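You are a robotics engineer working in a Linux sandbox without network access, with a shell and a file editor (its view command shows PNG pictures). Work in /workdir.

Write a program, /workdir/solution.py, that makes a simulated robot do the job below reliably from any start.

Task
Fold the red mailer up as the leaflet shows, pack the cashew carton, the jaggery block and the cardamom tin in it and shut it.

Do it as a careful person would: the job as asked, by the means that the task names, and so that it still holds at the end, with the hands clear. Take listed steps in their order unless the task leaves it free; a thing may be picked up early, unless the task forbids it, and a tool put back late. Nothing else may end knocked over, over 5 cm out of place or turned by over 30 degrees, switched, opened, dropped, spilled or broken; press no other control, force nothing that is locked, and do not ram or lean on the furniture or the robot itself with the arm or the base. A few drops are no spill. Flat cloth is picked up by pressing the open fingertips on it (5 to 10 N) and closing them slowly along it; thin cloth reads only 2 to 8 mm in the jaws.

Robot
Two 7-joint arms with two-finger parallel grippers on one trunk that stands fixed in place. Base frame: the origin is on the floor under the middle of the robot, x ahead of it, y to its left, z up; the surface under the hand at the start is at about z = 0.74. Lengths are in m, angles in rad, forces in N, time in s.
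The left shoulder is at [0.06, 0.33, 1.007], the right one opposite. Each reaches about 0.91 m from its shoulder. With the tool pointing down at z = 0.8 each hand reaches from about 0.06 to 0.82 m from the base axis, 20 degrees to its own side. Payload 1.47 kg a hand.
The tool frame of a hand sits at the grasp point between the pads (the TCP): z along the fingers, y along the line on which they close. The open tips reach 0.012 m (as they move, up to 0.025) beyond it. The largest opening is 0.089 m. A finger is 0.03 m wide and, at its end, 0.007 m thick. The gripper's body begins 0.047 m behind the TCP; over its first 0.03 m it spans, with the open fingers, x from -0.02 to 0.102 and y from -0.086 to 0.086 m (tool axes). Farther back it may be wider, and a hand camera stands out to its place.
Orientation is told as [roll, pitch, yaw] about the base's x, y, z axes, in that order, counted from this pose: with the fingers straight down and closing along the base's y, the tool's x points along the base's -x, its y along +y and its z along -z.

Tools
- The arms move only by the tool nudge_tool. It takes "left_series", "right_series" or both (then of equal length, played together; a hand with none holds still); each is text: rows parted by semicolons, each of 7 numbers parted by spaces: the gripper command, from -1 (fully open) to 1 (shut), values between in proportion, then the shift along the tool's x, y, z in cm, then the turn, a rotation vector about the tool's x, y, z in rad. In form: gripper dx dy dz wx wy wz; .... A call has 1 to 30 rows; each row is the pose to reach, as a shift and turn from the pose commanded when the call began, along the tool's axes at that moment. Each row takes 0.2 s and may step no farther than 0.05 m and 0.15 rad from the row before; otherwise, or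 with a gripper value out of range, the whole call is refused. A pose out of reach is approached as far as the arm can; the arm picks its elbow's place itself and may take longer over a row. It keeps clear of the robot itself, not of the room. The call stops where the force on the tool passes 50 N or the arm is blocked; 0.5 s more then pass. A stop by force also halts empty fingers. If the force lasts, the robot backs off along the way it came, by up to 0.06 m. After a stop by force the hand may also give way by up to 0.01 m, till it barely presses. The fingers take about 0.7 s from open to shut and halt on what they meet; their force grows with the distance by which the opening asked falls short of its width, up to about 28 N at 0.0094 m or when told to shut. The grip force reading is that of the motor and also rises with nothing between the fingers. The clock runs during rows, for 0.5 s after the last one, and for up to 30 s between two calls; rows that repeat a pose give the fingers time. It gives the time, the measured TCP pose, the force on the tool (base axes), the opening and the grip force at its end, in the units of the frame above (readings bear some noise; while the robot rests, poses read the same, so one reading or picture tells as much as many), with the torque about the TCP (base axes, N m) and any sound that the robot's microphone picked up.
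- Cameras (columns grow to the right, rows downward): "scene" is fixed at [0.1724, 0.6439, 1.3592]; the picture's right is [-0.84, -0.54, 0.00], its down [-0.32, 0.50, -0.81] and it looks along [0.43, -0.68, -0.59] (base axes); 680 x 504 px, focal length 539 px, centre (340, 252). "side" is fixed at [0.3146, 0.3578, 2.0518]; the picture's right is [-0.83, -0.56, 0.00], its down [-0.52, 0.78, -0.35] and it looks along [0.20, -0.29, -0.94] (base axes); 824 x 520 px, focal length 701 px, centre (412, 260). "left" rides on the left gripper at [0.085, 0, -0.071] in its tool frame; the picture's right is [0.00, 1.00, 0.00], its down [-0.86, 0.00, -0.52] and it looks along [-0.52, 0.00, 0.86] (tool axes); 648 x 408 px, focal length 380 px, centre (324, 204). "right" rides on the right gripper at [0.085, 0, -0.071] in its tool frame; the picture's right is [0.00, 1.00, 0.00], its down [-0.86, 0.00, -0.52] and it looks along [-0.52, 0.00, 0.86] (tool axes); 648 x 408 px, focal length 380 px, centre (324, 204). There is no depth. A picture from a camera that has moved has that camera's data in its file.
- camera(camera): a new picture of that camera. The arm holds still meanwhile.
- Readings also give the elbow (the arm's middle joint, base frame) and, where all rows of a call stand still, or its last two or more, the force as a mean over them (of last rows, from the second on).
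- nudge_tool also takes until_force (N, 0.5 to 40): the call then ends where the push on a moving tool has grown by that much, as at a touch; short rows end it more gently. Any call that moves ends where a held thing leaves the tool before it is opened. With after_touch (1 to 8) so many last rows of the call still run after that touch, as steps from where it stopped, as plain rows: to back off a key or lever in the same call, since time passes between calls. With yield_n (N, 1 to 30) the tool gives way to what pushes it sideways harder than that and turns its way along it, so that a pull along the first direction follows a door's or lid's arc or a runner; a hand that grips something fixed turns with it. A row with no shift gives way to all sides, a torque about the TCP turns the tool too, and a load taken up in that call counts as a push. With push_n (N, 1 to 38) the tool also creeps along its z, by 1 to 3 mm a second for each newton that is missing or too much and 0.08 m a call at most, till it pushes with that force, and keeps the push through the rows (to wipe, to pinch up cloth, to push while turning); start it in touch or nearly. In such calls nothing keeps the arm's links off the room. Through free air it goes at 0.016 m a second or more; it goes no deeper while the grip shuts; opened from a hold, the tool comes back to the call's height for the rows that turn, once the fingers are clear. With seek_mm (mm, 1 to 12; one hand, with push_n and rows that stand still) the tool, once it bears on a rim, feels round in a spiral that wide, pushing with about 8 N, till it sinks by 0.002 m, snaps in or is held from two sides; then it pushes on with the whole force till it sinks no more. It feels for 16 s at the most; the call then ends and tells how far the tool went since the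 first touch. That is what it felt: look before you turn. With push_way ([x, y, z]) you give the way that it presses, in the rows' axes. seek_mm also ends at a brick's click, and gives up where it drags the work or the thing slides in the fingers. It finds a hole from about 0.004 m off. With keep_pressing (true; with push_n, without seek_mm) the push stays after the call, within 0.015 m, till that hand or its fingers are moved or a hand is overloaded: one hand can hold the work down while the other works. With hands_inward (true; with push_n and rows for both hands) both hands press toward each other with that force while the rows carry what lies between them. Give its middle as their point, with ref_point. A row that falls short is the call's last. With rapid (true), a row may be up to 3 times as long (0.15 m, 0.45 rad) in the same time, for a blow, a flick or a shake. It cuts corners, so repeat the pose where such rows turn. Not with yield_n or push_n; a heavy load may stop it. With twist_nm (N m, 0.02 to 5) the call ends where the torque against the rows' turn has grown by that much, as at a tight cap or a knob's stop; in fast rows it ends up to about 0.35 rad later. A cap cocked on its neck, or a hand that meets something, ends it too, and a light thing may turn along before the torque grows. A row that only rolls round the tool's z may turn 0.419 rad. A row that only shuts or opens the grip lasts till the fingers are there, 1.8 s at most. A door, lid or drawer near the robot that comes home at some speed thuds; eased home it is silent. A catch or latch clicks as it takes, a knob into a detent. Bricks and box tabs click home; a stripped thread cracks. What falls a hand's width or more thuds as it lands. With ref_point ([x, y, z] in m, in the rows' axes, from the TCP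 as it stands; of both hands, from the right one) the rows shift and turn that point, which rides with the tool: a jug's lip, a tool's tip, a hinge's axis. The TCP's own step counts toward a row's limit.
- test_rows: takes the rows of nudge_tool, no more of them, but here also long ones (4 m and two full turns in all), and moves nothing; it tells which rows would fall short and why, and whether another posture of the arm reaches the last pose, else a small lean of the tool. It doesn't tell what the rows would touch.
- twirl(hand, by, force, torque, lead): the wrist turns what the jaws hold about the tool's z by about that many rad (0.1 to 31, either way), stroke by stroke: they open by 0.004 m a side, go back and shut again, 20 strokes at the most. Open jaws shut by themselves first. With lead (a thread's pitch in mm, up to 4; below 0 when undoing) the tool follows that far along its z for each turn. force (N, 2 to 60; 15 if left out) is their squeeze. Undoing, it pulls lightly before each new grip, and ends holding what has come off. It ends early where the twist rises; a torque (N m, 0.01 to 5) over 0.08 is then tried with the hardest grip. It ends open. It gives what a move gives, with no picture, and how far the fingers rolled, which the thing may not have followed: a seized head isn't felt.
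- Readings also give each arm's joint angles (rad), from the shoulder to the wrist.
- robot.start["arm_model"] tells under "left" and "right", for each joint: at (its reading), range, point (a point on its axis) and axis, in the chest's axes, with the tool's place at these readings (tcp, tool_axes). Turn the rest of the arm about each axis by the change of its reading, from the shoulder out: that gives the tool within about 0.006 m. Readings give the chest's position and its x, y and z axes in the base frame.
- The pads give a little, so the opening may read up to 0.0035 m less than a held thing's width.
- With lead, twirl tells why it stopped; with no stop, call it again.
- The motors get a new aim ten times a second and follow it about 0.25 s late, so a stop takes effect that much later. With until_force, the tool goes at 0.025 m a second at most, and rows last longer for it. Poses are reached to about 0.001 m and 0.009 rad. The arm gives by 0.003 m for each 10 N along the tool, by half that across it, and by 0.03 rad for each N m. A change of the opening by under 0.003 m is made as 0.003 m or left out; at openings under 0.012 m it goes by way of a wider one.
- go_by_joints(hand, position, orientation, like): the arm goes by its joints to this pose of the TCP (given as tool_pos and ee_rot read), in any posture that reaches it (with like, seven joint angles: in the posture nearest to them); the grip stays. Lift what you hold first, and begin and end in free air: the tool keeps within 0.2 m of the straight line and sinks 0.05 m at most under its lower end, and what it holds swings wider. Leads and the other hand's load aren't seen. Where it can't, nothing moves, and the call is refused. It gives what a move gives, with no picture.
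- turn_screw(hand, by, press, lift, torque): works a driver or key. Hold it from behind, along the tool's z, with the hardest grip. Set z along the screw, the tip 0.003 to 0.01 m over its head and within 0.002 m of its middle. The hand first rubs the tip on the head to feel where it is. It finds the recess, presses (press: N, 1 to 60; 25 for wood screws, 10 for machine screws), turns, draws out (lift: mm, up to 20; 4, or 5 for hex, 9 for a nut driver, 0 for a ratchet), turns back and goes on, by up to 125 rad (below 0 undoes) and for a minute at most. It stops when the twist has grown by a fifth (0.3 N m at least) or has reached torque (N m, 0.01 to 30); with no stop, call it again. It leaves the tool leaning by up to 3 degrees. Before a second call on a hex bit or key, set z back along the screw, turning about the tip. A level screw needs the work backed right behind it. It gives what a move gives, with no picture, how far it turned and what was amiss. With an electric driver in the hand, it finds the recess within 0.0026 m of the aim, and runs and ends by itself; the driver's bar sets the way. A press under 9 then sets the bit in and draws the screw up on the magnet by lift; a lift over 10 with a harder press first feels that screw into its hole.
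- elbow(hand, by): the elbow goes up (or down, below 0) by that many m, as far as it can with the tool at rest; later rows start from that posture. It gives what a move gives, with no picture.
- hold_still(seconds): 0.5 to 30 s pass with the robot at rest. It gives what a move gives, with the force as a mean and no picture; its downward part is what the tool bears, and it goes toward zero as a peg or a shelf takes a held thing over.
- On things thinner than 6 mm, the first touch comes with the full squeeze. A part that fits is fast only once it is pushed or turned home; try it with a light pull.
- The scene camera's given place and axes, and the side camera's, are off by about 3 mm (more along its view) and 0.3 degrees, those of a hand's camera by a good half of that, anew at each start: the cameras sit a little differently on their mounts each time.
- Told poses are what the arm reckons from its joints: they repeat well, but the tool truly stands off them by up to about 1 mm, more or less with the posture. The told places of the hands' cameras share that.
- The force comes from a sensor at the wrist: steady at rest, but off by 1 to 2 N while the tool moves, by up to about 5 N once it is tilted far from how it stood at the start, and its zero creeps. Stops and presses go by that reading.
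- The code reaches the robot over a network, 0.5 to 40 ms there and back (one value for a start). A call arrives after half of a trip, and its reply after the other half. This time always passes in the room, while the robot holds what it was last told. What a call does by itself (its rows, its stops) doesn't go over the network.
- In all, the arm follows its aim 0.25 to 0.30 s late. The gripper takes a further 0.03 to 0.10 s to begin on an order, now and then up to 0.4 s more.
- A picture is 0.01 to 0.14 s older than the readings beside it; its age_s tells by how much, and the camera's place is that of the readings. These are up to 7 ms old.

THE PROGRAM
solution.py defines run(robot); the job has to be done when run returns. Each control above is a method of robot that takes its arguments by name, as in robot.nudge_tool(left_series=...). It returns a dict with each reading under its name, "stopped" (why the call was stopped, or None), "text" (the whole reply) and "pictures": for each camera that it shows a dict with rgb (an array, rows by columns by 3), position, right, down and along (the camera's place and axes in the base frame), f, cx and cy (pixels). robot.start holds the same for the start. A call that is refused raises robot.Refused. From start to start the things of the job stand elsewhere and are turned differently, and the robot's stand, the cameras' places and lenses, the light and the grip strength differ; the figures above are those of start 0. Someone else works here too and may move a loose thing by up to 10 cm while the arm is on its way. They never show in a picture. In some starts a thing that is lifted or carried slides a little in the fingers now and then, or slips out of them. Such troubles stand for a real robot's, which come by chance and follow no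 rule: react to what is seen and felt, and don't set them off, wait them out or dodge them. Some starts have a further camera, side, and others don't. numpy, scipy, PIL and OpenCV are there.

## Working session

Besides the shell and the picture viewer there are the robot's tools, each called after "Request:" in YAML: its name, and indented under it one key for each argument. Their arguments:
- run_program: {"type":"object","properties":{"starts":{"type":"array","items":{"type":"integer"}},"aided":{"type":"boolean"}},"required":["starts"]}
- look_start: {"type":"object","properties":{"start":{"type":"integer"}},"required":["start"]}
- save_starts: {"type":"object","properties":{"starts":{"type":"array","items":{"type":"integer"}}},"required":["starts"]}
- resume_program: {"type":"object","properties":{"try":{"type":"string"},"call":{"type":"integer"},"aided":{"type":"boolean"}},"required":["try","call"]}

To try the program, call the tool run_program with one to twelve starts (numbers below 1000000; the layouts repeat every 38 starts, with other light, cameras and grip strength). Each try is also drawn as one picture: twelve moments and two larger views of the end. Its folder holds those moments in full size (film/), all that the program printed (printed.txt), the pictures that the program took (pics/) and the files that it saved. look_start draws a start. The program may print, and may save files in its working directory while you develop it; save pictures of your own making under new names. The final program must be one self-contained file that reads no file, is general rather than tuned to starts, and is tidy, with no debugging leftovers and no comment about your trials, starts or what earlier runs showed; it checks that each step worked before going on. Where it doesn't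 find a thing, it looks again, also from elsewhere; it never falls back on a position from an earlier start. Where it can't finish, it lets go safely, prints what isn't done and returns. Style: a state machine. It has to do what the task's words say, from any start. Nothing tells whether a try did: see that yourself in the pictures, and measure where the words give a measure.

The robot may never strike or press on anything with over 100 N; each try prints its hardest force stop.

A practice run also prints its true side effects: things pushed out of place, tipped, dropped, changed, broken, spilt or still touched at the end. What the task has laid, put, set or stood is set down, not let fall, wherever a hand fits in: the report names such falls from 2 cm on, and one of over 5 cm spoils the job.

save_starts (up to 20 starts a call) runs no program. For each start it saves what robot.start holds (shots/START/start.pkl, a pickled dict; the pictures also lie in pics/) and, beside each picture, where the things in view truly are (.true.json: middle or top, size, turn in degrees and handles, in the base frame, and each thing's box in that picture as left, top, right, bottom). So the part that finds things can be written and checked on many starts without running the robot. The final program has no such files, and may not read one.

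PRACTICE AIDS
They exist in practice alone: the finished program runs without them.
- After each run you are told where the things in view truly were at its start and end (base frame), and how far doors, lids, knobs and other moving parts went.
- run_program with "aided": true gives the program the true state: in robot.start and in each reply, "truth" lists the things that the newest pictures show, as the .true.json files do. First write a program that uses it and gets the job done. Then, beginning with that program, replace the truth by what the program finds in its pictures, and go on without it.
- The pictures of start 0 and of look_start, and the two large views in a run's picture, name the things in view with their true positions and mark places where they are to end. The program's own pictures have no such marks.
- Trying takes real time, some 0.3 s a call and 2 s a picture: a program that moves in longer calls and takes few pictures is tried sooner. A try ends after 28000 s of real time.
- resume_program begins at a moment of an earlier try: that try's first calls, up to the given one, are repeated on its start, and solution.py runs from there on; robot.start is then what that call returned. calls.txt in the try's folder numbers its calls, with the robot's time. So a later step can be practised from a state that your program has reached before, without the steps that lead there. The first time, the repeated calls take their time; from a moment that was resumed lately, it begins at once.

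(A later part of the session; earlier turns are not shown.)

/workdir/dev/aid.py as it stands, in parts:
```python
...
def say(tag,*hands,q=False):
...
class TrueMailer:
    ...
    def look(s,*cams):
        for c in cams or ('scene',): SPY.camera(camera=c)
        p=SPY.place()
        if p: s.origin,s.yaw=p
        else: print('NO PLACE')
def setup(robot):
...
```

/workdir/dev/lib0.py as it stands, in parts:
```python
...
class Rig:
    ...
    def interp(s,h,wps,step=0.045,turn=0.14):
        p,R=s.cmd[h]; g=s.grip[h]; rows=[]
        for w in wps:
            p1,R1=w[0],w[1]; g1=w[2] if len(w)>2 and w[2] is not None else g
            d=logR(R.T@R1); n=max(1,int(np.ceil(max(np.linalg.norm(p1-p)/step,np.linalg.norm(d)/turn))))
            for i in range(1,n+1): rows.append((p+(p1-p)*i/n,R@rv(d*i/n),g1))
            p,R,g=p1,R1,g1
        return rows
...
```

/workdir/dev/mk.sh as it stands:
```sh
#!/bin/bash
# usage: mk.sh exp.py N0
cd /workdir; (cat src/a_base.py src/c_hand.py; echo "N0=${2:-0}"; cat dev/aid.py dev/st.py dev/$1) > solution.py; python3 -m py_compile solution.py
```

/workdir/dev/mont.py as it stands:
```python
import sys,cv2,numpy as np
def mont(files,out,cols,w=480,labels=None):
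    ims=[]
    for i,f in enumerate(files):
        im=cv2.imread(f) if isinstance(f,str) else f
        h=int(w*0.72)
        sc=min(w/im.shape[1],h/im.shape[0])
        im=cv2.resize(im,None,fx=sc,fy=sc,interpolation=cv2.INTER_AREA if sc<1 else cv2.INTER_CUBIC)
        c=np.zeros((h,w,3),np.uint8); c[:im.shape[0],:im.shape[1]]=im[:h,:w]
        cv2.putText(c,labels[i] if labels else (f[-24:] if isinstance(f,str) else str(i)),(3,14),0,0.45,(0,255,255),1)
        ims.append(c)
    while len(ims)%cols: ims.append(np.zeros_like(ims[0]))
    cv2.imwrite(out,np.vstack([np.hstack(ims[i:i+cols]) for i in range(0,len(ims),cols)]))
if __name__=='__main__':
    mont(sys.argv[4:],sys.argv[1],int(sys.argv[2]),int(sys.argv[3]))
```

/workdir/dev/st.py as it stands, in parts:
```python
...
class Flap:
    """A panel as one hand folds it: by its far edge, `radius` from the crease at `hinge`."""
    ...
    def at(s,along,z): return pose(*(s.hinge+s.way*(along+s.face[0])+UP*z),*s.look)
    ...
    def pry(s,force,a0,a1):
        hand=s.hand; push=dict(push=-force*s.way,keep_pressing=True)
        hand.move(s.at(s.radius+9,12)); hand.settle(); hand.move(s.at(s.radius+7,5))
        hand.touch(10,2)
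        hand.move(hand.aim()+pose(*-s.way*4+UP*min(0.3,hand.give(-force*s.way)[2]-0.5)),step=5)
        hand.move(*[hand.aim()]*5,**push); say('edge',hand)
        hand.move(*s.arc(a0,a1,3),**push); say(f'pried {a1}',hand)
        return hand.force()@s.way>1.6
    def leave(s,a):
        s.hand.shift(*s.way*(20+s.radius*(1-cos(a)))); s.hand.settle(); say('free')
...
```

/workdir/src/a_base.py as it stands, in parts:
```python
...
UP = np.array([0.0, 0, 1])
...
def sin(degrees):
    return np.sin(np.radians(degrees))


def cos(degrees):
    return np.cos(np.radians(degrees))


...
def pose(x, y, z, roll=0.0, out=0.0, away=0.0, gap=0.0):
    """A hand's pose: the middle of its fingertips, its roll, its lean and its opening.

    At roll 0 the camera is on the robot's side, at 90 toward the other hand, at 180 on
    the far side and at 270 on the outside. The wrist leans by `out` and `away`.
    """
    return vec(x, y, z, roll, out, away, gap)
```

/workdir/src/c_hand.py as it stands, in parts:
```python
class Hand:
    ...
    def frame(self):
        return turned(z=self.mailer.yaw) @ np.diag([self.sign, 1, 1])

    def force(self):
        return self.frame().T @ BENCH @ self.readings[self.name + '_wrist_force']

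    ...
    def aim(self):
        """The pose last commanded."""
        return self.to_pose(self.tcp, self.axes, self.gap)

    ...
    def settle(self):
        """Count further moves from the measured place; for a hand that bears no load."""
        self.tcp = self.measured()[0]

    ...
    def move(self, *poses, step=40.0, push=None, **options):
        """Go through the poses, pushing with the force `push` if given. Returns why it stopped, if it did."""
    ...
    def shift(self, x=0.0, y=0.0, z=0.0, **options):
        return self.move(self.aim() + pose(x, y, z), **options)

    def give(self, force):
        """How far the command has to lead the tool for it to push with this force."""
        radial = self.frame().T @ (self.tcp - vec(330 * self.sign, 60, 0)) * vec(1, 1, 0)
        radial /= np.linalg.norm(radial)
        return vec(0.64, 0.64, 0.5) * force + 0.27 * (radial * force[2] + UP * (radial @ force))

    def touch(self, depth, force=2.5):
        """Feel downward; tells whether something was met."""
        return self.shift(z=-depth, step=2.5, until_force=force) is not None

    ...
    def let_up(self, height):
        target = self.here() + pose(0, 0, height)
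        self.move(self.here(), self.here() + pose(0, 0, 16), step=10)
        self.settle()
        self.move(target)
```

View /tmp/m.png

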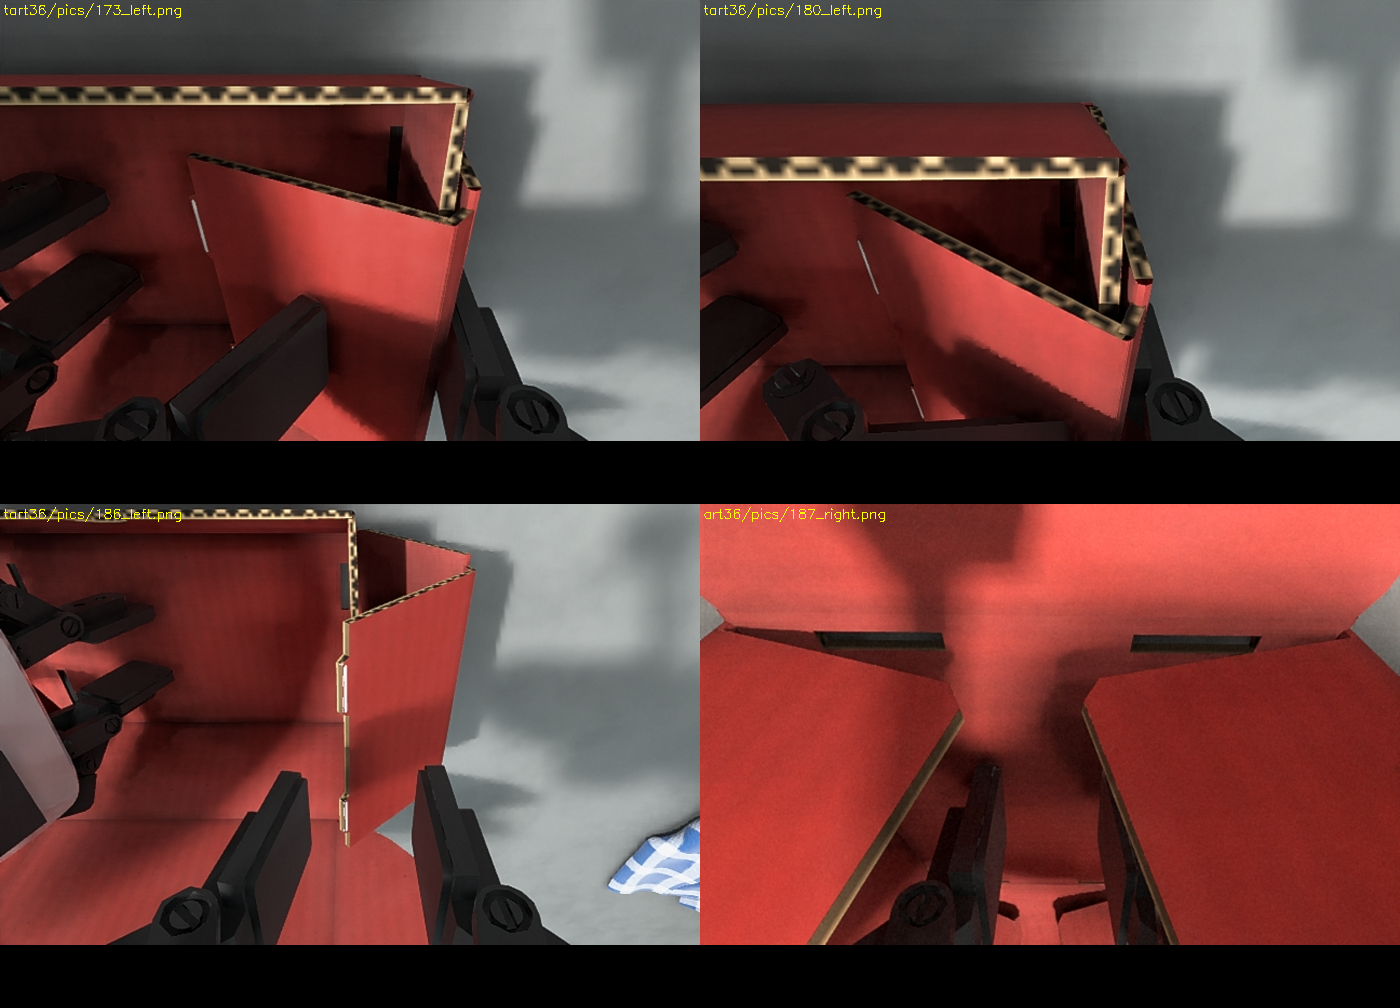

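```bash
cd /workdir && cat > dev/e9.py <<'E'
def over(b):
    r=np.interp(b,[100,180,220],[28,42,48])
    x=93.3+6.8*cos(45+b/2)+r*cos(b)+1.35*sin(b); z=69.35+6.8*sin(45+b/2)+r*sin(b)-1.35*cos(b)
    x+=np.interp(b,[170,190],[6.5,0])
    x2=np.interp(b,[100,180,195,215,240],[160,125,118,98,95])
    return pose((x+x2)/2,-8,z,0,0,-5,x2-x)
def draw(R):
    R.let_up(80); R.move(pose(90,0,90,270,0,0,72)); R.settle(); R.move(pose(90,0,76,270,0,0,72))
    R.touch(12,3); say('ears',R)
    p=R.aim(); R.move(p,p,p,p,push=-10*UP,keep_pressing=True); say('pressed',R)
    p=R.aim()
    for g,dz in ((60,-1.7),(48,-4),(36,-7),(26,-10)):
        R.move(p+pose(0,0,dz,gap=g-72),step=1); say(f'g{g}',R)
    p=R.aim(); R.move(p,p,p,p,push=-12*UP,keep_pressing=True); say('pressed',R)
def run(robot):
    M,L,R=setup(robot)
    R.gap=30; R.tcp-=R.frame()@R.give(R.force())
    L.move(pose(200,0,100,90),pose(235,-8,95,15,0,-5,65)); say('ready',L,q=True)
    draw(R); SPY.camera(camera='right'); M.look('scene','side')
    L.move(over(100)); say('100',L,q=True)
    b0=100
    for b in (130,160,180,195,215,235,250,260,270):
        L.move(*[over(x) for x in np.linspace(b0,b,5)[1:]]); say(str(b),L); b0=b
    p=L.aim(); p[6]=0; L.move(p,p,p); say('shut',L); SPY.camera(camera='left')
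    p[6]=40; L.move(p,p); say('open',L)
    L.shift(0,0,120); SPY.camera(camera='left'); SPY.camera(camera='right'); say('end'); R.let_up(60); M.look('scene','side'); say('end')
E
dev/mk.sh e9.py 131
```

```text
(no output)
```

Request:
resume_program:
  try: "025_start36"
  call: 131
  aided: true

```text
start 36: the program ran to its end; ended at 344 s after 37 calls; force stops 0; side effects: none; picture: runs/027_start36/film.png
truly, at the start (base frame, m): red mailer middle [0.502, 0.13, 0.741], turned -91.0 degrees; cashew carton middle [0.606, -0.249, 0.758], turned 29.0 degrees; red mailer inside top [0.506, 0.13, 0.743], turned -91.0 degrees; jaggery block middle [0.657, -0.329, 0.758], turned 36.0 degrees; cardamom tin middle [0.556, -0.168, 0.758], turned 32.0 degrees; red mailer front wall middle [0.409, 0.132, 0.741], turned to 0.0 degrees (shut 90.0, open 0.0); red mailer right front ear middle [0.409, 0.015, 0.741], turned to -0.0 degrees (shut 90.0, open 0.0); red mailer left front ear middle [0.412, 0.248, 0.741], turned to -0.0 degrees (shut 90.0, open 0.0); red mailer right inner wall middle [0.499, -0.071, 0.741], turned to 0.0 degrees (shut 90.0, open 0.0); red mailer right outer wall middle [0.5, 0.003, 0.741], turned to -0.0 degrees (shut 90.0, open 0.0); red mailer left outer wall middle [0.503, 0.258, 0.741], turned to -0.0 degrees (shut 90.0, open 0.0); goods board middle [0.606, -0.249, 0.744], turned 32.0 degrees; red mailer right wall top middle [0.5, -0.034, 0.741], turned to 0.0 degrees (shut 90.0, open 0.0); red mailer left wall top middle [0.504, 0.295, 0.741], turned to 0.0 degrees (shut 90.0, open 0.0); red mailer back wall middle [0.595, 0.129, 0.741], turned to -0.0 degrees (shut 90.0, open 0.0); red mailer left inner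 wall middle [0.504, 0.332, 0.741], turned to 0.0 degrees (shut 90.0, open 0.0)
truly, at the end (base frame, m): red mailer middle [0.49, 0.127, 0.741], turned -88.0 degrees; cashew carton middle [0.606, -0.249, 0.758], turned 29.0 degrees; red mailer inside top [0.494, 0.127, 0.743], turned -88.0 degrees; jaggery block middle [0.657, -0.329, 0.758], turned 36.0 degrees; cardamom tin middle [0.556, -0.168, 0.758], turned 32.0 degrees; red mailer left inner wall middle [0.487, 0.252, 0.831], turned to 12.5 degrees (shut 90.0, open 0.0); red mailer right back ear middle [0.538, 0.036, 0.781], turned to 84.4 degrees (shut 90.0, open 0.0); red mailer right front ear middle [0.455, 0.035, 0.778], turned to 87.9 degrees (shut 90.0, open 0.0); red mailer right lid wing middle [0.598, 0.023, 0.859], turned to -0.1 degrees (shut 90.0, open 0.0); red mailer left lid wing middle [0.591, 0.238, 0.859], turned to 1.4 degrees (shut 90.0, open 0.0); red mailer left front ear middle [0.45, 0.217, 0.778], turned to 88.0 degrees (shut 90.0, open 0.0); red mailer left back ear middle [0.533, 0.221, 0.781], turned to 84.7 degrees (shut 90.0, open 0.0); red mailer lid middle [0.594, 0.13, 0.859], turned to -2.5 degrees (shut 90.0, open 0.0); red mailer right outer wall middle [0.494, 0.0, 0.742], turned to 0.4 degrees (shut 90.0, open 0.0); red mailer left outer wall middle [0.487, 0.243, 0.767], turned to 48.9 degrees (shut 90.0, open 0.0); red mailer front wall middle [0.426, 0.125, 0.775], turned to 81.6 degrees (shut 90.0, open 0.0)
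truly, parts that move: red mailer front wall turns from 90 (shut) to 0 (open) degrees: 0 at the start, 0 to 92.3 on the way, 81.6 at the end; red mailer right front ear turns from 90 (shut) to 0 (open) degrees: -0 at the start, -0 to 89.5 on the way, 87.9 at the end; red mailer left front ear turns from 90 (shut) to 0 (open) degrees: -0 at the start, -0 to 89.5 on the way, 88 at the end; red mailer right inner wall turns from 90 (shut) to 0 (open) degrees: 0 at the start, 0 to 0 on the way, 0 at the end; red mailer right outer wall turns from 90 (shut) to 0 (open) degrees: -0 at the start, -0 to 0.4 on the way, 0.4 at the end; red mailer left outer wall turns from 90 (shut) to 0 (open) degrees: -0 at the start, -0 to 88.6 on the way, 48.9 at the end; red mailer right wall top turns from 90 (shut) to 0 (open) degrees: 0 at the start, 0 to 0 on the way, 0 at the end; red mailer left wall top turns from 90 (shut) to 0 (open) degrees: 0 at the start, 0 to 87.7 on the way, 49.4 at the end
[132] ready l[235.1 -7.7 95.] F[0.5 0.3 0.5] w64.8 q[0.1 -0. -0.2 2.5 -0. 0.6 -2.9] m[0 0]+0 F=74 B=70 lfe=88 rfe=88 lbe=85 rbe=84 lT=22 L=17 lO=37
[138] ears r[89.7 0.9 70.7] F[0.6 0.4 1.7] w72.0 m[0 0]+0
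[139] pressed r[89.2 2.4 67.5] F[0.8 0.6 6.7] w73.2 m[0 0]+0 F=79
[140] g60 r[88.7 2.3 66.] F[1.1 0.5 6.8] w58.7 m[0 0]+0 F=84 B=78 L=7
[141] g48 r[88.4 3. 64.8] F[0.1 0.7 7.2] w47.7 m[0 0]+0 B=81 L=5
[142] g36 r[88.3 2.8 62.7] F[0.2 -0.3 8.3] w36.9 m[0 0]+0 B=84 L=1
[143] g26 r[88.3 2.9 59.7] F[0.2 -0.6 9.] w24.9 m[0 0]+0 F=87 B=88 L=-4
[144] pressed r[87.9 3.4 58.3] F[0.9 -0.3 10.4] w25.3 m[0 0]+0 rbe=87 L=-7
[148] 100 l[127.5 -7.7 103.5] F[0.2 0.4 1.6] w64.8 q[0.2 -0. -0.1 2.4 -0. 0.7 -2.9] m[0 0]+0 lbe=88 lO=58 lT=66 lI=11 F=91
[149] 130 l[111.3 -7.4 101.1] F[0.3 -0.1 1.5] w68.0 m[0 0]+0 lO=69 B=92
[150] 160 l[97. -7.2 89.2] F[0.1 -0.2 1.7] w74.5 m[0 0]+0 lO=78 lT=74
[151] 180 l[87. -6.7 74.9] F[0.8 -0.1 1.9] w74.5 m[0 0]+0 lO=82 lT=83
[152] 195 l[77.7 -6.1 67.5] F[-3.8 -0.5 8.7] w75.2 m[0 0]+0 lI=16
[153] 215 l[74.2 -4.8 49.8] F[3. 0.7 8.] w56.4 m[0 0]+0 lO=87 lT=81 lI=12
[154] 235 l[79.2 -3.8 38.1] F[5.4 1.5 10.7] w46.7 m[0 0]+0 lT=77 lI=15
[155] 250 l[78.6 -3.4 36.3] F[-0.6 -3.3 20.6] w47.7 m[0 0]+0
[156] 260 l[78.9 -3.2 35.9] F[-5.7 -5. 23.7] w48.1 m[0 0]+0 lI=18
[157] 270 l[79.2 -2.6 35.5] F[-11.3 -5.9 24.9] w48.5 m[0 0]+0 lT=74 lI=20
[158] shut l[88.1 -4.1 25.4] F[-1.1 1.8 7.8] w44.1 m[0 0]+0 lO=84 lT=85 lI=28
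[161] open l[88.4 -4.3 26.1] F[-0.6 -0.1 12.7] w43.5 m[0 0]+0 lI=25
[164] end m[0 0]+1 lT=49 lI=12 L=-11 lO=49
[168] end m[0 0]+0 F=82 lbe=85 rbe=84 L=-2 B=70
```

```bash
cd /workdir && ls runs/027_start36/pics/*png; python3 dev/mont.py /tmp/m.png 3 600 $(ls runs/027_start36/pics/*png | tail -8 | head -6)
```

```text
runs/027_start36/pics/181_right.png
runs/027_start36/pics/182_scene.png
runs/027_start36/pics/183_side.png
runs/027_start36/pics/196_left.png
runs/027_start36/pics/200_left.png
runs/027_start36/pics/201_right.png
runs/027_start36/pics/204_scene.png
runs/027_start36/pics/205_side.png
```

View /tmp/m.png

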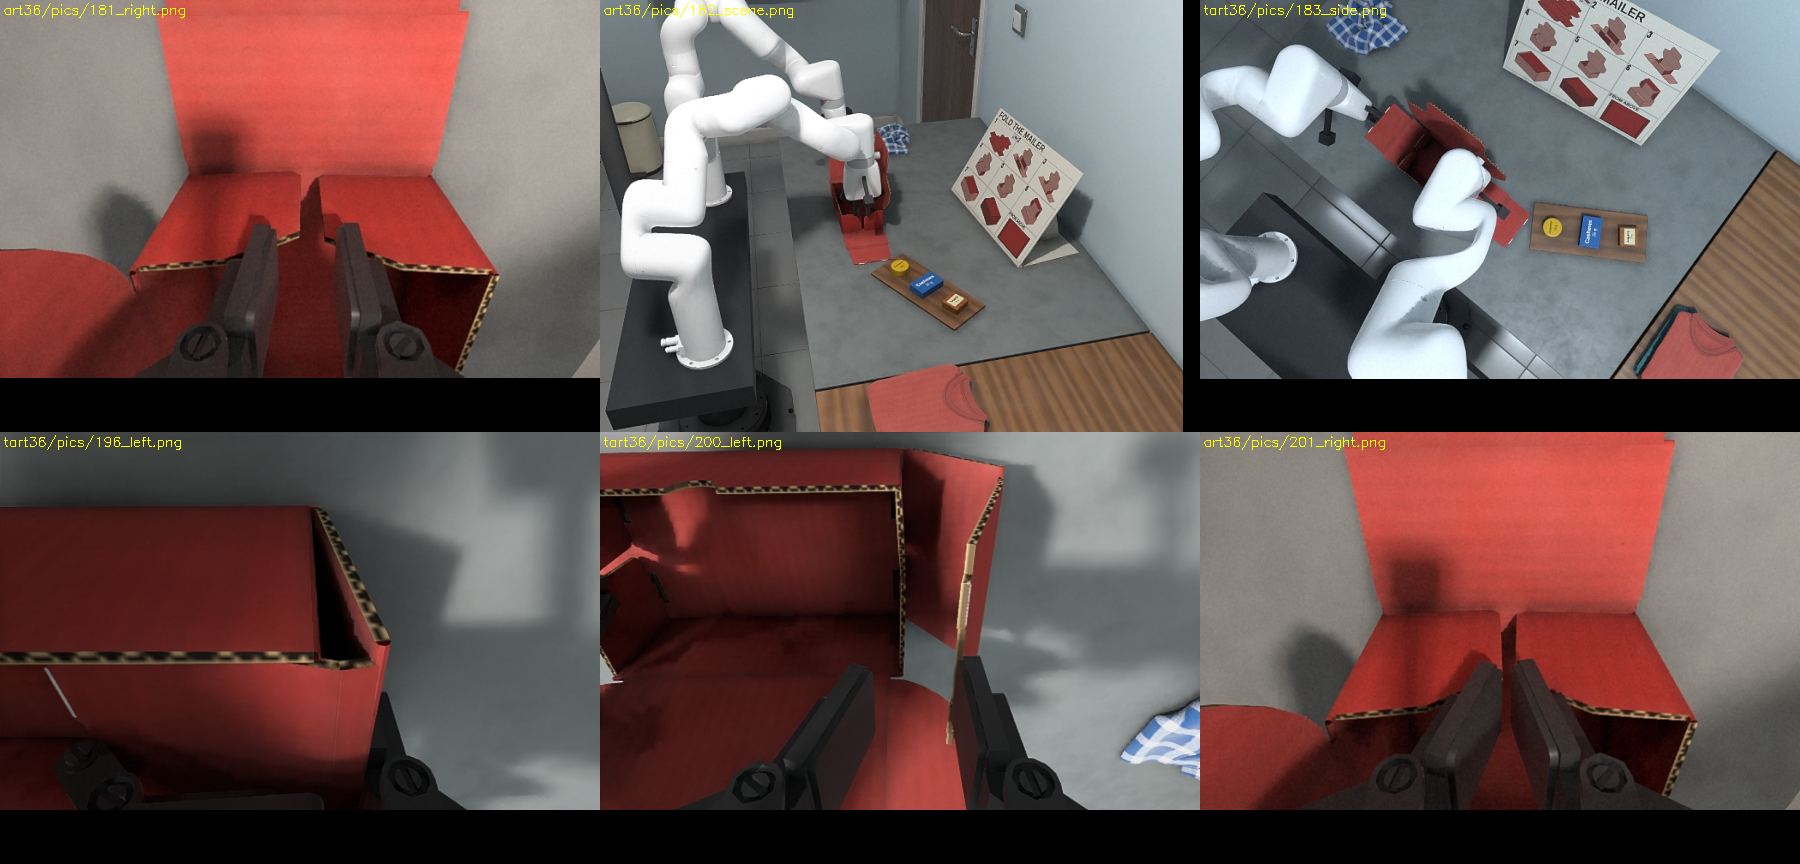

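```bash
cd /workdir && cat > dev/e9.py <<'E'
def over(b):
    r=np.interp(b,[100,180,220],[28,42,48])
    x=93.3+6.8*cos(45+b/2)+r*cos(b)+1.35*sin(b); z=69.35+6.8*sin(45+b/2)+r*sin(b)-1.35*cos(b)
    x+=np.interp(b,[170,190],[6.5,0])
    x2=np.interp(b,[100,180,195,215,240],[160,125,118,98,95])
    return pose((x+x2)/2,-8,z,0,0,-5,x2-x)
def run(robot):
    M,L,R=setup(robot)
    R.gap=48; R.tcp-=R.frame()@R.give(R.force()); L.gap=65
    p=R.aim(); R.move(p,p,p,p,push=-7*UP,keep_pressing=True); say('pressed',R)
    L.move(pose(235,-8,70,15,0,-5,65),pose(170,-8,85,5,0,-5,65),over(100)); say('100',L,R,q=True)
    b0=100
    for b in (130,160,180,200,215,235,250,260,270):
        L.move(*[over(x) for x in np.linspace(b0,b,5)[1:]]); say(str(b),L,R); b0=b
        if b==200:
            p=R.aim()+pose(0,0,-6,gap=-22); R.move(p,step=1); R.move(p,p,p,p,push=-9*UP,keep_pressing=True); say('pressed',L,R)
    p=L.aim(); p[6]=0; L.move(p,p,p); say('shut',L); SPY.camera(camera='left')
    p[6]=40; L.move(p,p); say('open',L)
    L.shift(0,0,120); SPY.camera(camera='left'); SPY.camera(camera='right'); say('end'); R.let_up(60); M.look('scene','side'); say('end')
E
dev/mk.sh e9.py 141
```

```text
(no output)
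```

Request:
resume_program:
  try: "027_start36"
  call: 141
  aided: true

```text
start 36: the program ran to its end; ended at 325 s after 24 calls; force stops 0; side effects: none; picture: runs/028_start36/film.png
truly, at the start (base frame, m): red mailer middle [0.502, 0.13, 0.741], turned -91.0 degrees; cashew carton middle [0.606, -0.249, 0.758], turned 29.0 degrees; red mailer inside top [0.506, 0.13, 0.743], turned -91.0 degrees; jaggery block middle [0.657, -0.329, 0.758], turned 36.0 degrees; cardamom tin middle [0.556, -0.168, 0.758], turned 32.0 degrees; red mailer front wall middle [0.409, 0.132, 0.741], turned to 0.0 degrees (shut 90.0, open 0.0); red mailer right front ear middle [0.409, 0.015, 0.741], turned to -0.0 degrees (shut 90.0, open 0.0); red mailer left front ear middle [0.412, 0.248, 0.741], turned to -0.0 degrees (shut 90.0, open 0.0); red mailer right inner wall middle [0.499, -0.071, 0.741], turned to 0.0 degrees (shut 90.0, open 0.0); red mailer right outer wall middle [0.5, 0.003, 0.741], turned to -0.0 degrees (shut 90.0, open 0.0); red mailer left outer wall middle [0.503, 0.258, 0.741], turned to -0.0 degrees (shut 90.0, open 0.0); goods board middle [0.606, -0.249, 0.744], turned 32.0 degrees; red mailer right wall top middle [0.5, -0.034, 0.741], turned to 0.0 degrees (shut 90.0, open 0.0); red mailer left wall top middle [0.504, 0.295, 0.741], turned to 0.0 degrees (shut 90.0, open 0.0); red mailer back wall middle [0.595, 0.129, 0.741], turned to -0.0 degrees (shut 90.0, open 0.0); red mailer left inner wall middle [0.504, 0.332, 0.741], turned to 0.0 degrees (shut 90.0, open 0.0)
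truly, at the end (base frame, m): red mailer middle [0.492, 0.128, 0.741], turned -89.0 degrees; cashew carton middle [0.606, -0.249, 0.758], turned 29.0 degrees; red mailer inside top [0.496, 0.128, 0.743], turned -89.0 degrees; jaggery block middle [0.657, -0.329, 0.758], turned 36.0 degrees; cardamom tin middle [0.556, -0.168, 0.758], turned 32.0 degrees; red mailer left inner wall middle [0.491, 0.233, 0.818], turned to 40.6 degrees (shut 90.0, open 0.0); red mailer right lid wing middle [0.587, 0.021, 0.862], turned to -0.1 degrees (shut 90.0, open 0.0); red mailer right back ear middle [0.537, 0.036, 0.781], turned to 84.4 degrees (shut 90.0, open 0.0); red mailer right front ear middle [0.455, 0.036, 0.778], turned to 87.1 degrees (shut 90.0, open 0.0); red mailer left lid wing middle [0.584, 0.236, 0.862], turned to 1.4 degrees (shut 90.0, open 0.0); red mailer left wall top middle [0.491, 0.263, 0.798], turned to 57.0 degrees (shut 90.0, open 0.0); red mailer lid middle [0.586, 0.129, 0.862], turned to 5.7 degrees (shut 90.0, open 0.0); red mailer left front ear middle [0.454, 0.218, 0.778], turned to 88.0 degrees (shut 90.0, open 0.0); red mailer left back ear middle [0.536, 0.221, 0.781], turned to 84.7 degrees (shut 90.0, open 0.0); red mailer left outer wall middle [0.491, 0.243, 0.768], turned to 51.0 degrees (shut 90.0, open 0.0); red mailer right outer wall middle [0.493, 0.0, 0.742], turned to 0.2 degrees (shut 90.0, open 0.0)
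truly, parts that move: red mailer front wall turns from 90 (shut) to 0 (open) degrees: 0 at the start, 0 to 87 on the way, 81.6 at the end; red mailer right front ear turns from 90 (shut) to 0 (open) degrees: -0 at the start, -0 to 89.1 on the way, 87.1 at the end; red mailer left front ear turns from 90 (shut) to 0 (open) degrees: -0 at the start, -0 to 90.1 on the way, 88 at the end; red mailer right inner wall turns from 90 (shut) to 0 (open) degrees: 0 at the start, 0 to 0 on the way, 0 at the end; red mailer right outer wall turns from 90 (shut) to 0 (open) degrees: -0 at the start, -0 to 0.2 on the way, 0.2 at the end; red mailer left outer wall turns from 90 (shut) to 0 (open) degrees: -0 at the start, -0 to 90.4 on the way, 51 at the end; red mailer right wall top turns from 90 (shut) to 0 (open) degrees: 0 at the start, 0 to 0 on the way, 0 at the end; red mailer left wall top turns from 90 (shut) to 0 (open) degrees: 0 at the start, 0 to 98.6 on the way, 57 at the end
[142] pressed r[88.7 2.9 64.6] F[0.3 0.8 7.4] w47.7 m[0 0]+0 F=87 B=81 rfe=89 rbe=86 lT=22 L=5 lO=37
[143] 100 l[128. -8.2 104.1] F[0.7 0.3 0.1] w64.8 q[0.2 -0. -0.1 2.4 -0. 0.7 -2.9] r[88.9 2.7 64.7] F[1. 0.9 7.4] w47.7 q[1.3 0.6 -0.7 1.8 0.5 0.9 2.] m[0 0]+0 lfe=89 lbe=88 lO=83 lT=30 lI=4
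[144] 130 l[111.8 -8.6 102.1] F[0.7 0.4 0.3] w70.5 r[88.8 2.6 64.6] F[1.2 0.9 7.7] w47.7 m[0 0]+0 lO=90 lT=33
[145] 160 l[97. -8.1 90.3] F[0.6 0. 2.8] w73.9 r[88.8 2.6 64.6] F[1.4 0.1 7.7] w47.7 m[0 0]+0 lbe=91 lT=48 lI=13
[146] 180 l[86.8 -8.2 76.8] F[0.8 1.6 2.7] w74.5 r[88.7 2.3 64.5] F[1.4 0.1 7.6] w47.7 m[0 0]+0 lT=64 lI=16
[147] 200 l[78.5 -8.1 60.] F[0.3 1.2 3.1] w69.5 r[88.4 1.9 64.5] F[1.3 -0.3 7.5] w47.7 m[0 0]+0 lbe=93 lT=73 lI=27
[149] pressed l[79.2 -8.5 59.2] F[0.4 0. 1.5] w68.0 r[88. 2.1 60.5] F[0.5 -0.5 9.1] w24.3 m[0 0]+0 lbe=90 lT=87 lI=20 B=87
[150] 215 l[72.8 -8.5 47.2] F[-0. 0.5 2.1] w50.3 r[88.2 2.8 60.3] F[0.3 0.2 8.4] w26.8 m[0 0]+0 lT=96 lI=26
[151] 235 l[76.5 -8.6 33.5] F[-1.3 0.7 1.9] w37.2 r[88. 2.4 59.9] F[0.3 -0.2 8.4] w24.9 m[0 0]+0 lI=44
[153] 250 l[82.2 -8.3 26.1] F[0.5 -0.9 2.1] w25.3 r[88. 2.4 59.8] F[0.3 0.1 8.3] w24.9 m[0 0]+0 lT=99 lI=61
[154] 260 l[83.5 -7.6 26.] F[-1.7 -3.4 6.8] w23.2 r[88. 2.2 59.8] F[0.3 -0.1 8.1] w24.9 m[0 0]-0 lT=96 lI=66
[155] 270 l[84.3 -7.4 26.] F[-6.2 -2.3 9.] w22.0 r[88. 2.2 59.8] F[0.2 -0.3 8.1] w24.9 m[0 1]-0 lT=91 lI=74
[156] shut l[84.4 -7.4 26.2] F[-6.2 -2.6 9.2] w21.7 m[0 1]-0
[158] open l[89.5 -8.1 21.2] F[-1.1 -0.5 0.4] w39.5 m[0 1]-0
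[161] end m[-1 1]-1 lT=57 lI=41 L=-3 lO=51
[165] end m[0 0]+0 lbe=85 L=6 B=71 F=82
```

```bash
cd /workdir && ls runs/028_start36/pics/*png; python3 dev/mont.py /tmp/m.png 2 648 $(ls runs/028_start36/pics/*png | tail -5 | head -1) runs/028_start36/film/09*; tail -25 runs/028_start36/calls.txt | cut -c1-150 | tail -12
```

```text
runs/028_start36/pics/195_left.png
runs/028_start36/pics/198_left.png
runs/028_start36/pics/199_right.png
runs/028_start36/pics/202_scene.png
runs/028_start36/pics/203_side.png
154 318.0 s nudge_tool
155 319.3 s nudge_tool
156 320.4 s nudge_tool
157 320.5 s camera
158 322.0 s nudge_tool
159 323.2 s nudge_tool
160 323.2 s camera
161 323.2 s camera
162 324.4 s nudge_tool
163 325.3 s nudge_tool
164 325.3 s camera
165 325.3 s camera
```

View /tmp/m.png

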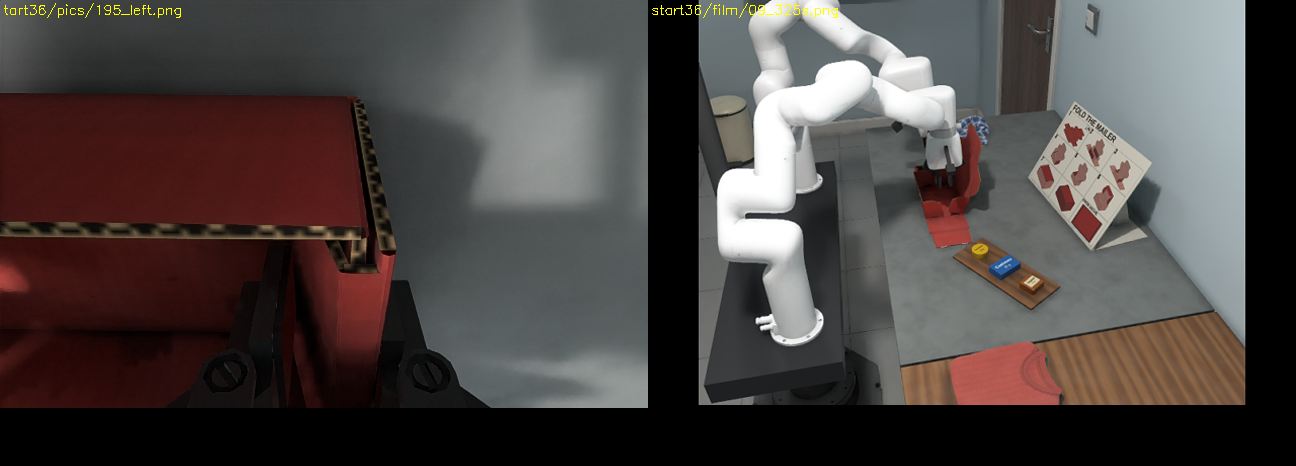

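```bash
cd /workdir && cat > dev/e9.py <<'E'
def run(robot):
    global TOL
    TOL=1
    M,L,R=setup(robot)
    R.gap=26; R.tcp-=R.frame()@R.give(R.force())
    say('start',L,R)
    for g,z in ((21,28),(17,30),(13,32),(9,34),(0,34),(0,32)):
        p=pose(94.8-max(g,9.5)/2,-8,z,0,0,-5,g); L.move(p,p,step=1); say(f'g{g} {L.readings["left_grasp_force"]}',L)
    SPY.camera(camera='left')
    p[6]=40; L.move(p,p); say('open',L)
    L.shift(-20,0,90); SPY.camera(camera='left'); say('end'); R.let_up(60); say('end')
E
dev/mk.sh e9.py 153
```

```text
(no output)
```

Request:
resume_program:
  try: "028_start36"
  call: 153
  aided: true

```text
start 36: the program ran to its end; ended at 329 s after 12 calls; force stops 0; side effects: none; picture: runs/029_start36/film.png
truly, at the start (base frame, m): red mailer middle [0.502, 0.13, 0.741], turned -91.0 degrees; cashew carton middle [0.606, -0.249, 0.758], turned 29.0 degrees; red mailer inside top [0.506, 0.13, 0.743], turned -91.0 degrees; jaggery block middle [0.657, -0.329, 0.758], turned 36.0 degrees; cardamom tin middle [0.556, -0.168, 0.758], turned 32.0 degrees; red mailer front wall middle [0.409, 0.132, 0.741], turned to 0.0 degrees (shut 90.0, open 0.0); red mailer right front ear middle [0.409, 0.015, 0.741], turned to -0.0 degrees (shut 90.0, open 0.0); red mailer left front ear middle [0.412, 0.248, 0.741], turned to -0.0 degrees (shut 90.0, open 0.0); red mailer right inner wall middle [0.499, -0.071, 0.741], turned to 0.0 degrees (shut 90.0, open 0.0); red mailer right outer wall middle [0.5, 0.003, 0.741], turned to -0.0 degrees (shut 90.0, open 0.0); red mailer left outer wall middle [0.503, 0.258, 0.741], turned to -0.0 degrees (shut 90.0, open 0.0); goods board middle [0.606, -0.249, 0.744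], turned 32.0 degrees; red mailer right wall top middle [0.5, -0.034, 0.741], turned to 0.0 degrees (shut 90.0, open 0.0); red mailer left wall top middle [0.504, 0.295, 0.741], turned to 0.0 degrees (shut 90.0, open 0.0); red mailer back wall middle [0.595, 0.129, 0.741], turned to -0.0 degrees (shut 90.0, open 0.0); red mailer left inner wall middle [0.504, 0.332, 0.741], turned to 0.0 degrees (shut 90.0, open 0.0)
truly, at the end (base frame, m): red mailer middle [0.491, 0.131, 0.741], turned -89.0 degrees; cashew carton middle [0.606, -0.249, 0.758], turned 29.0 degrees; red mailer inside top [0.495, 0.131, 0.743], turned -89.0 degrees; jaggery block middle [0.657, -0.329, 0.758], turned 36.0 degrees; cardamom tin middle [0.556, -0.168, 0.758], turned 32.0 degrees; red mailer left inner wall middle [0.489, 0.233, 0.811], turned to 53.6 degrees (shut 90.0, open 0.0); red mailer right lid wing middle [0.587, 0.025, 0.862], turned to -0.1 degrees (shut 90.0, open 0.0); red mailer right back ear middle [0.537, 0.039, 0.781], turned to 83.5 degrees (shut 90.0, open 0.0); red mailer left wall top middle [0.489, 0.266, 0.797], turned to 57.2 degrees (shut 90.0, open 0.0); red mailer left front ear middle [0.452, 0.221, 0.778], turned to 88.0 degrees (shut 90.0, open 0.0); red mailer right front ear middle [0.455, 0.038, 0.778], turned to 85.7 degrees (shut 90.0, open 0.0); red mailer left lid wing middle [0.582, 0.24, 0.862], turned to 1.4 degrees (shut 90.0, open 0.0); red mailer left back ear middle [0.534, 0.224, 0.781], turned to 84.7 degrees (shut 90.0, open 0.0); red mailer lid middle [0.585, 0.132, 0.862], turned to 5.5 degrees (shut 90.0, open 0.0); red mailer left outer wall middle [0.489, 0.246, 0.768], turned to 50.6 degrees (shut 90.0, open 0.0); red mailer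 front wall middle [0.427, 0.13, 0.775], turned to 81.6 degrees (shut 90.0, open 0.0)
truly, parts that move: red mailer front wall turns from 90 (shut) to 0 (open) degrees: 0 at the start, 0 to 87 on the way, 81.6 at the end; red mailer right front ear turns from 90 (shut) to 0 (open) degrees: -0 at the start, -0 to 89.1 on the way, 85.7 at the end; red mailer left front ear turns from 90 (shut) to 0 (open) degrees: -0 at the start, -0 to 90.1 on the way, 88 at the end; red mailer right inner wall turns from 90 (shut) to 0 (open) degrees: 0 at the start, 0 to 0 on the way, 0 at the end; red mailer right outer wall turns from 90 (shut) to 0 (open) degrees: -0 at the start, -0 to 2.1 on the way, 0.5 at the end; red mailer left outer wall turns from 90 (shut) to 0 (open) degrees: -0 at the start, -0 to 90.4 on the way, 50.6 at the end; red mailer right wall top turns from 90 (shut) to 0 (open) degrees: 0 at the start, 0 to 0 on the way, 0 at the end; red mailer left wall top turns from 90 (shut) to 0 (open) degrees: 0 at the start, 0 to 98.6 on the way, 57.2 at the end
[153] start l[82.3 -8. 25.9] F[0.5 -0.9 2.1] w25.3 r[88.3 2.4 59.7] F[0.3 0.1 8.3] w24.9 m[0 0]+0 F=86 B=88 lfe=90 rfe=88 lbe=90 rbe=87 lO=90 lT=99 lI=61
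[154] g21 7.2 l[83.3 -7.6 27.4] F[-2.1 0.7 -1.] w23.6 m[0 0]-0 lT=98 lI=64 lW=1
[155] g17 13.0 l[85.2 -7.1 30.1] F[-2.8 1.4 -0.8] w22.4 m[-2 1]-0 tilt1 rfe=87 rbe=86 lT=92 lI=71 rO=1
[156] g13 17.1 l[87.1 -7.5 32.1] F[-2.8 0.8 -0.1] w19.9 m[-2 0]-0 tilt2 lT=86 lI=81
[157] g9 20.1 l[89.9 -8.1 34.1] F[-1.4 0.9 0.3] w16.7 m[-4 0]+0 tilt2 rfe=85 rbe=84 lT=77 lI=94
[158] g0 18.9 l[90. -8. 34.3] F[-0.7 0.8 0.5] w16.3 m[-4 0]+0 tilt2 lI=95
[159] g0 18.3 l[90.2 -8. 32.6] F[1.5 0.3 1.5] w16.3 m[-4 0]+0 tilt1 lT=76
[161] open l[89.7 -7.5 31.3] F[0.1 0. 0.3] w40.1 m[-4 0]+0 tilt1
[163] end m[-4 0]-0 tilt2 lfe=88 lT=57 lI=54 L=-3 lO=56
[165] end m[-4 0]-0 F=82 lbe=85 lO=51 L=6 B=71
```

```bash
cd /workdir && cat > dev/e9.py <<'E'
def run(robot):
    global TOL
    TOL=1
    M,L,R=setup(robot)
    R.gap=26; R.tcp-=R.frame()@R.give(R.force())
    say('start',L,R)
    for g,z in ((30,24),(35,10),(27,11),(21,12),(15,13),(9,14),(0,14),(0,12),(0,10)):
        p=pose(94.8-max(g+2,9.5)/2,-8,z,0,0,-5,g); L.move(p,p,step=3); say(f'g{g} {L.readings["left_grasp_force"]}',L)
    SPY.camera(camera='left')
    p[6]=40; L.move(p,p); say('open',L)
    L.shift(0,0,90); SPY.camera(camera='left'); say('end'); R.let_up(60); say('end')
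E
dev/mk.sh e9.py 153
```

```text
(no output)
```

Request:
resume_program:
  try: "028_start36"
  call: 153
  aided: true

```text
start 36: the program ran to its end; ended at 334 s after 16 calls; force stops 0; side effects: none; picture: runs/030_start36/film.png
truly, at the start (base frame, m): red mailer middle [0.502, 0.13, 0.741], turned -91.0 degrees; cashew carton middle [0.606, -0.249, 0.758], turned 29.0 degrees; red mailer inside top [0.506, 0.13, 0.743], turned -91.0 degrees; jaggery block middle [0.657, -0.329, 0.758], turned 36.0 degrees; cardamom tin middle [0.556, -0.168, 0.758], turned 32.0 degrees; red mailer front wall middle [0.409, 0.132, 0.741], turned to 0.0 degrees (shut 90.0, open 0.0); red mailer right front ear middle [0.409, 0.015, 0.741], turned to -0.0 degrees (shut 90.0, open 0.0); red mailer left front ear middle [0.412, 0.248, 0.741], turned to -0.0 degrees (shut 90.0, open 0.0); red mailer right inner wall middle [0.499, -0.071, 0.741], turned to 0.0 degrees (shut 90.0, open 0.0); red mailer right outer wall middle [0.5, 0.003, 0.741], turned to -0.0 degrees (shut 90.0, open 0.0); red mailer left outer wall middle [0.503, 0.258, 0.741], turned to -0.0 degrees (shut 90.0, open 0.0); goods board middle [0.606, -0.249, 0.744], turned 32.0 degrees; red mailer right wall top middle [0.5, -0.034, 0.741], turned to 0.0 degrees (shut 90.0, open 0.0); red mailer left wall top middle [0.504, 0.295, 0.741], turned to 0.0 degrees (shut 90.0, open 0.0); red mailer back wall middle [0.595, 0.129, 0.741], turned to -0.0 degrees (shut 90.0, open 0.0); red mailer left inner wall middle [0.504, 0.332, 0.741], turned to 0.0 degrees (shut 90.0, open 0.0)
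truly, at the end (base frame, m): red mailer middle [0.495, 0.125, 0.741], turned -87.0 degrees; cashew carton middle [0.606, -0.249, 0.758], turned 29.0 degrees; red mailer inside top [0.499, 0.125, 0.743], turned -87.0 degrees; jaggery block middle [0.657, -0.329, 0.758], turned 36.0 degrees; cardamom tin middle [0.556, -0.168, 0.758], turned 32.0 degrees; red mailer left wall top middle [0.489, 0.215, 0.81], turned to 81.3 degrees (shut 90.0, open 0.0); red mailer right lid wing middle [0.559, 0.021, 0.867], turned to -0.1 degrees (shut 90.0, open 0.0); red mailer left lid wing middle [0.545, 0.236, 0.867], turned to 1.4 degrees (shut 90.0, open 0.0); red mailer left inner wall middle [0.49, 0.211, 0.777], turned to 98.1 degrees (shut 90.0, open 0.0); red mailer left outer wall middle [0.489, 0.218, 0.776], turned to 89.6 degrees (shut 90.0, open 0.0); red mailer left front ear middle [0.456, 0.213, 0.775], turned to 89.5 degrees (shut 90.0, open 0.0); red mailer lid middle [0.552, 0.128, 0.867], turned to 4.1 degrees (shut 90.0, open 0.0); red mailer right front ear middle [0.466, 0.032, 0.775], turned to 87.9 degrees (shut 90.0, open 0.0); red mailer right back ear middle [0.534, 0.035, 0.775], turned to 84.4 degrees (shut 90.0, open 0.0); red mailer tuck flap middle [0.548, 0.128, 0.954], turned to -0.0 degrees (shut 90.0, open 0.0); red mailer front wall middle [0.435, 0.122, 0.775], turned to 87.8 degrees (shut 90.0, open 0.0)
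truly, parts that move: red mailer front wall turns from 90 (shut) to 0 (open) degrees: 0 at the start, 0 to 87.8 on the way, 87.8 at the end; red mailer right front ear turns from 90 (shut) to 0 (open) degrees: -0 at the start, -0 to 88.9 on the way, 87.9 at the end; red mailer left front ear turns from 90 (shut) to 0 (open) degrees: -0 at the start, -0 to 89.6 on the way, 89.5 at the end; red mailer right inner wall turns from 90 (shut) to 0 (open) degrees: 0 at the start, 0 to 0 on the way, 0 at the end; red mailer right outer wall turns from 90 (shut) to 0 (open) degrees: -0 at the start, -0 to 0.3 on the way, 0.2 at the end; red mailer left outer wall turns from 90 (shut) to 0 (open) degrees: -0 at the start, -0 to 89.9 on the way, 89.6 at the end; red mailer right wall top turns from 90 (shut) to 0 (open) degrees: 0 at the start, 0 to 0 on the way, 0 at the end; red mailer left wall top turns from 90 (shut) to 0 (open) degrees: 0 at the start, 0 to 98.6 on the way, 81.3 at the end
[153] start l[82.3 -8. 25.9] F[0.5 -0.9 2.1] w25.3 r[88.3 2.4 59.7] F[0.3 0.1 8.3] w24.9 m[0 0]+0 F=86 B=88 lfe=90 rfe=88 rbe=87 lO=90 lT=99 lI=61 lW=1
[154] g30 2.8 l[80. -7.3 24.9] F[3.1 0.1 3.7] w29.6 m[0 0]+0 lI=57
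[155] g35 3.0 l[77.8 -7.5 11.1] F[3.7 0.4 3.6] w33.6 m[0 0]+0 lI=59
[156] g27 3.1 l[80.3 -7.9 10.8] F[1.1 0.7 0.1] w28.3 m[1 0]+0 lT=96 lI=66
[157] g21 8.2 l[82.7 -7.3 11.6] F[-2. 0.7 -0.2] w23.9 m[1 0]-0 lT=86 lI=81
[158] g15 5.0 l[86. -7.7 12.8] F[0.2 0.5 -0.4] w16.7 m[1 0]+0 lT=73 lI=100
  !! 159 ['heard: click, click', 'stopped in row 3 (left hand): the held thing left the tool; the commanded pose is now the measured one']
[160] g9 2.1 l[88.8 -7.7 14.1] F[-1. 1.6 -0.3] w9.7 m[1 0]+0 rfe=89 lT=81 lI=99
[161] g0 22.2 l[89.2 -8.3 14.3] F[-2.7 1. 0.1] w9.7 m[1 0]+0
[162] g0 22.2 l[89.2 -8.2 14.3] F[-2.1 -1.2 4.6] w9.7 m[1 0]+0 F=87
[163] g0 22.6 l[89.2 -8.2 14.3] F[-1.4 -3. 8.4] w9.7 m[1 0]+0
[165] open l[90.5 -8.8 10.] F[-0.1 0.2 0.1] w39.1 m[1 0]+0 lI=98
[167] end m[1 0]+0 B=89 rbe=88
[169] end m[2 4]+2 rbe=84 L=4
```

```bash
cd /workdir && cat >> dev/st.py <<'E'
def over(b):
    r=np.interp(b,[100,180,220,245],[28,42,50,62])
    x=93.3+6.8*cos(45+b/2)+r*cos(b)+1.35*sin(b); z=69.35+6.8*sin(45+b/2)+r*sin(b)-1.35*cos(b)
    x+=np.interp(b,[170,190],[6.5,0])
    x2=np.interp(b,[100,180,195,215,240],[160,125,118,100,98])
    return pose((x+x2)/2,-8,z,0,0,-5,x2-x)
def pinch(hand,y=-8,z=36):
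    hand.move(pose(90,y,100,0,0,-5,35)); hand.settle(); hand.move(pose(90,y,z,0,0,-5,35),*[pose(90,y,z,0,0,-5,0)]*3); say('pinch',hand,q=True)
def strip(M,hand):
    f=Flap(hand,(163,0),(1,0),72,(15,0),(90,0,0))
    hand.move(f.at(82,70))
    for i in range(4):
        if f.pry(9.5,min(i,1)*4,45): break
        f.leave(45)
    for x in (200,170,140,112):
        hand.move(pose(x,0,50,90),step=12); say(f'x{x}',hand)
    hand.move(pose(240,0,50,90)); say('back',hand,q=True)
def roll(L):
    L.move(pose(250,-8,55,15,0,-5,65),pose(170,-8,80,5,0,-5,65),over(100)); say('100',L,q=True)
    b0=100
    for b in (160,200,225,245):
        L.move(*[over(x) for x in np.linspace(b0,b,6)[1:]]); say(str(b),L); b0=b
    for g,z in ((30,10),(21,12),(9,14),(0,14)):
        p=pose(95.3-max(g+2,10.5)/2,-8,z,0,0,-5,g); L.move(p,p,step=2); say(f'g{g} {L.readings[L.name+"_grasp_force"]}',L)
    p[6]=35; L.move(p,p); L.shift(0,0,90); say('rolled')
E
cat > dev/e9.py <<'E'
def run(robot):
    M,L,R=setup(robot)
    R.move(pose(200,0,150,270),pose(240,0,130,90))
    M.look(); pinch(L)
    L.shift(50,0,0,step=10); M.look(); say('moved',L)
    strip(M,R); roll(R)
    p=L.aim(); p[6]=35; L.move(p,p); L.shift(0,0,90); M.look('scene','side'); say('end')
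E
dev/mk.sh e9.py 169
```

```text
(no output)
```

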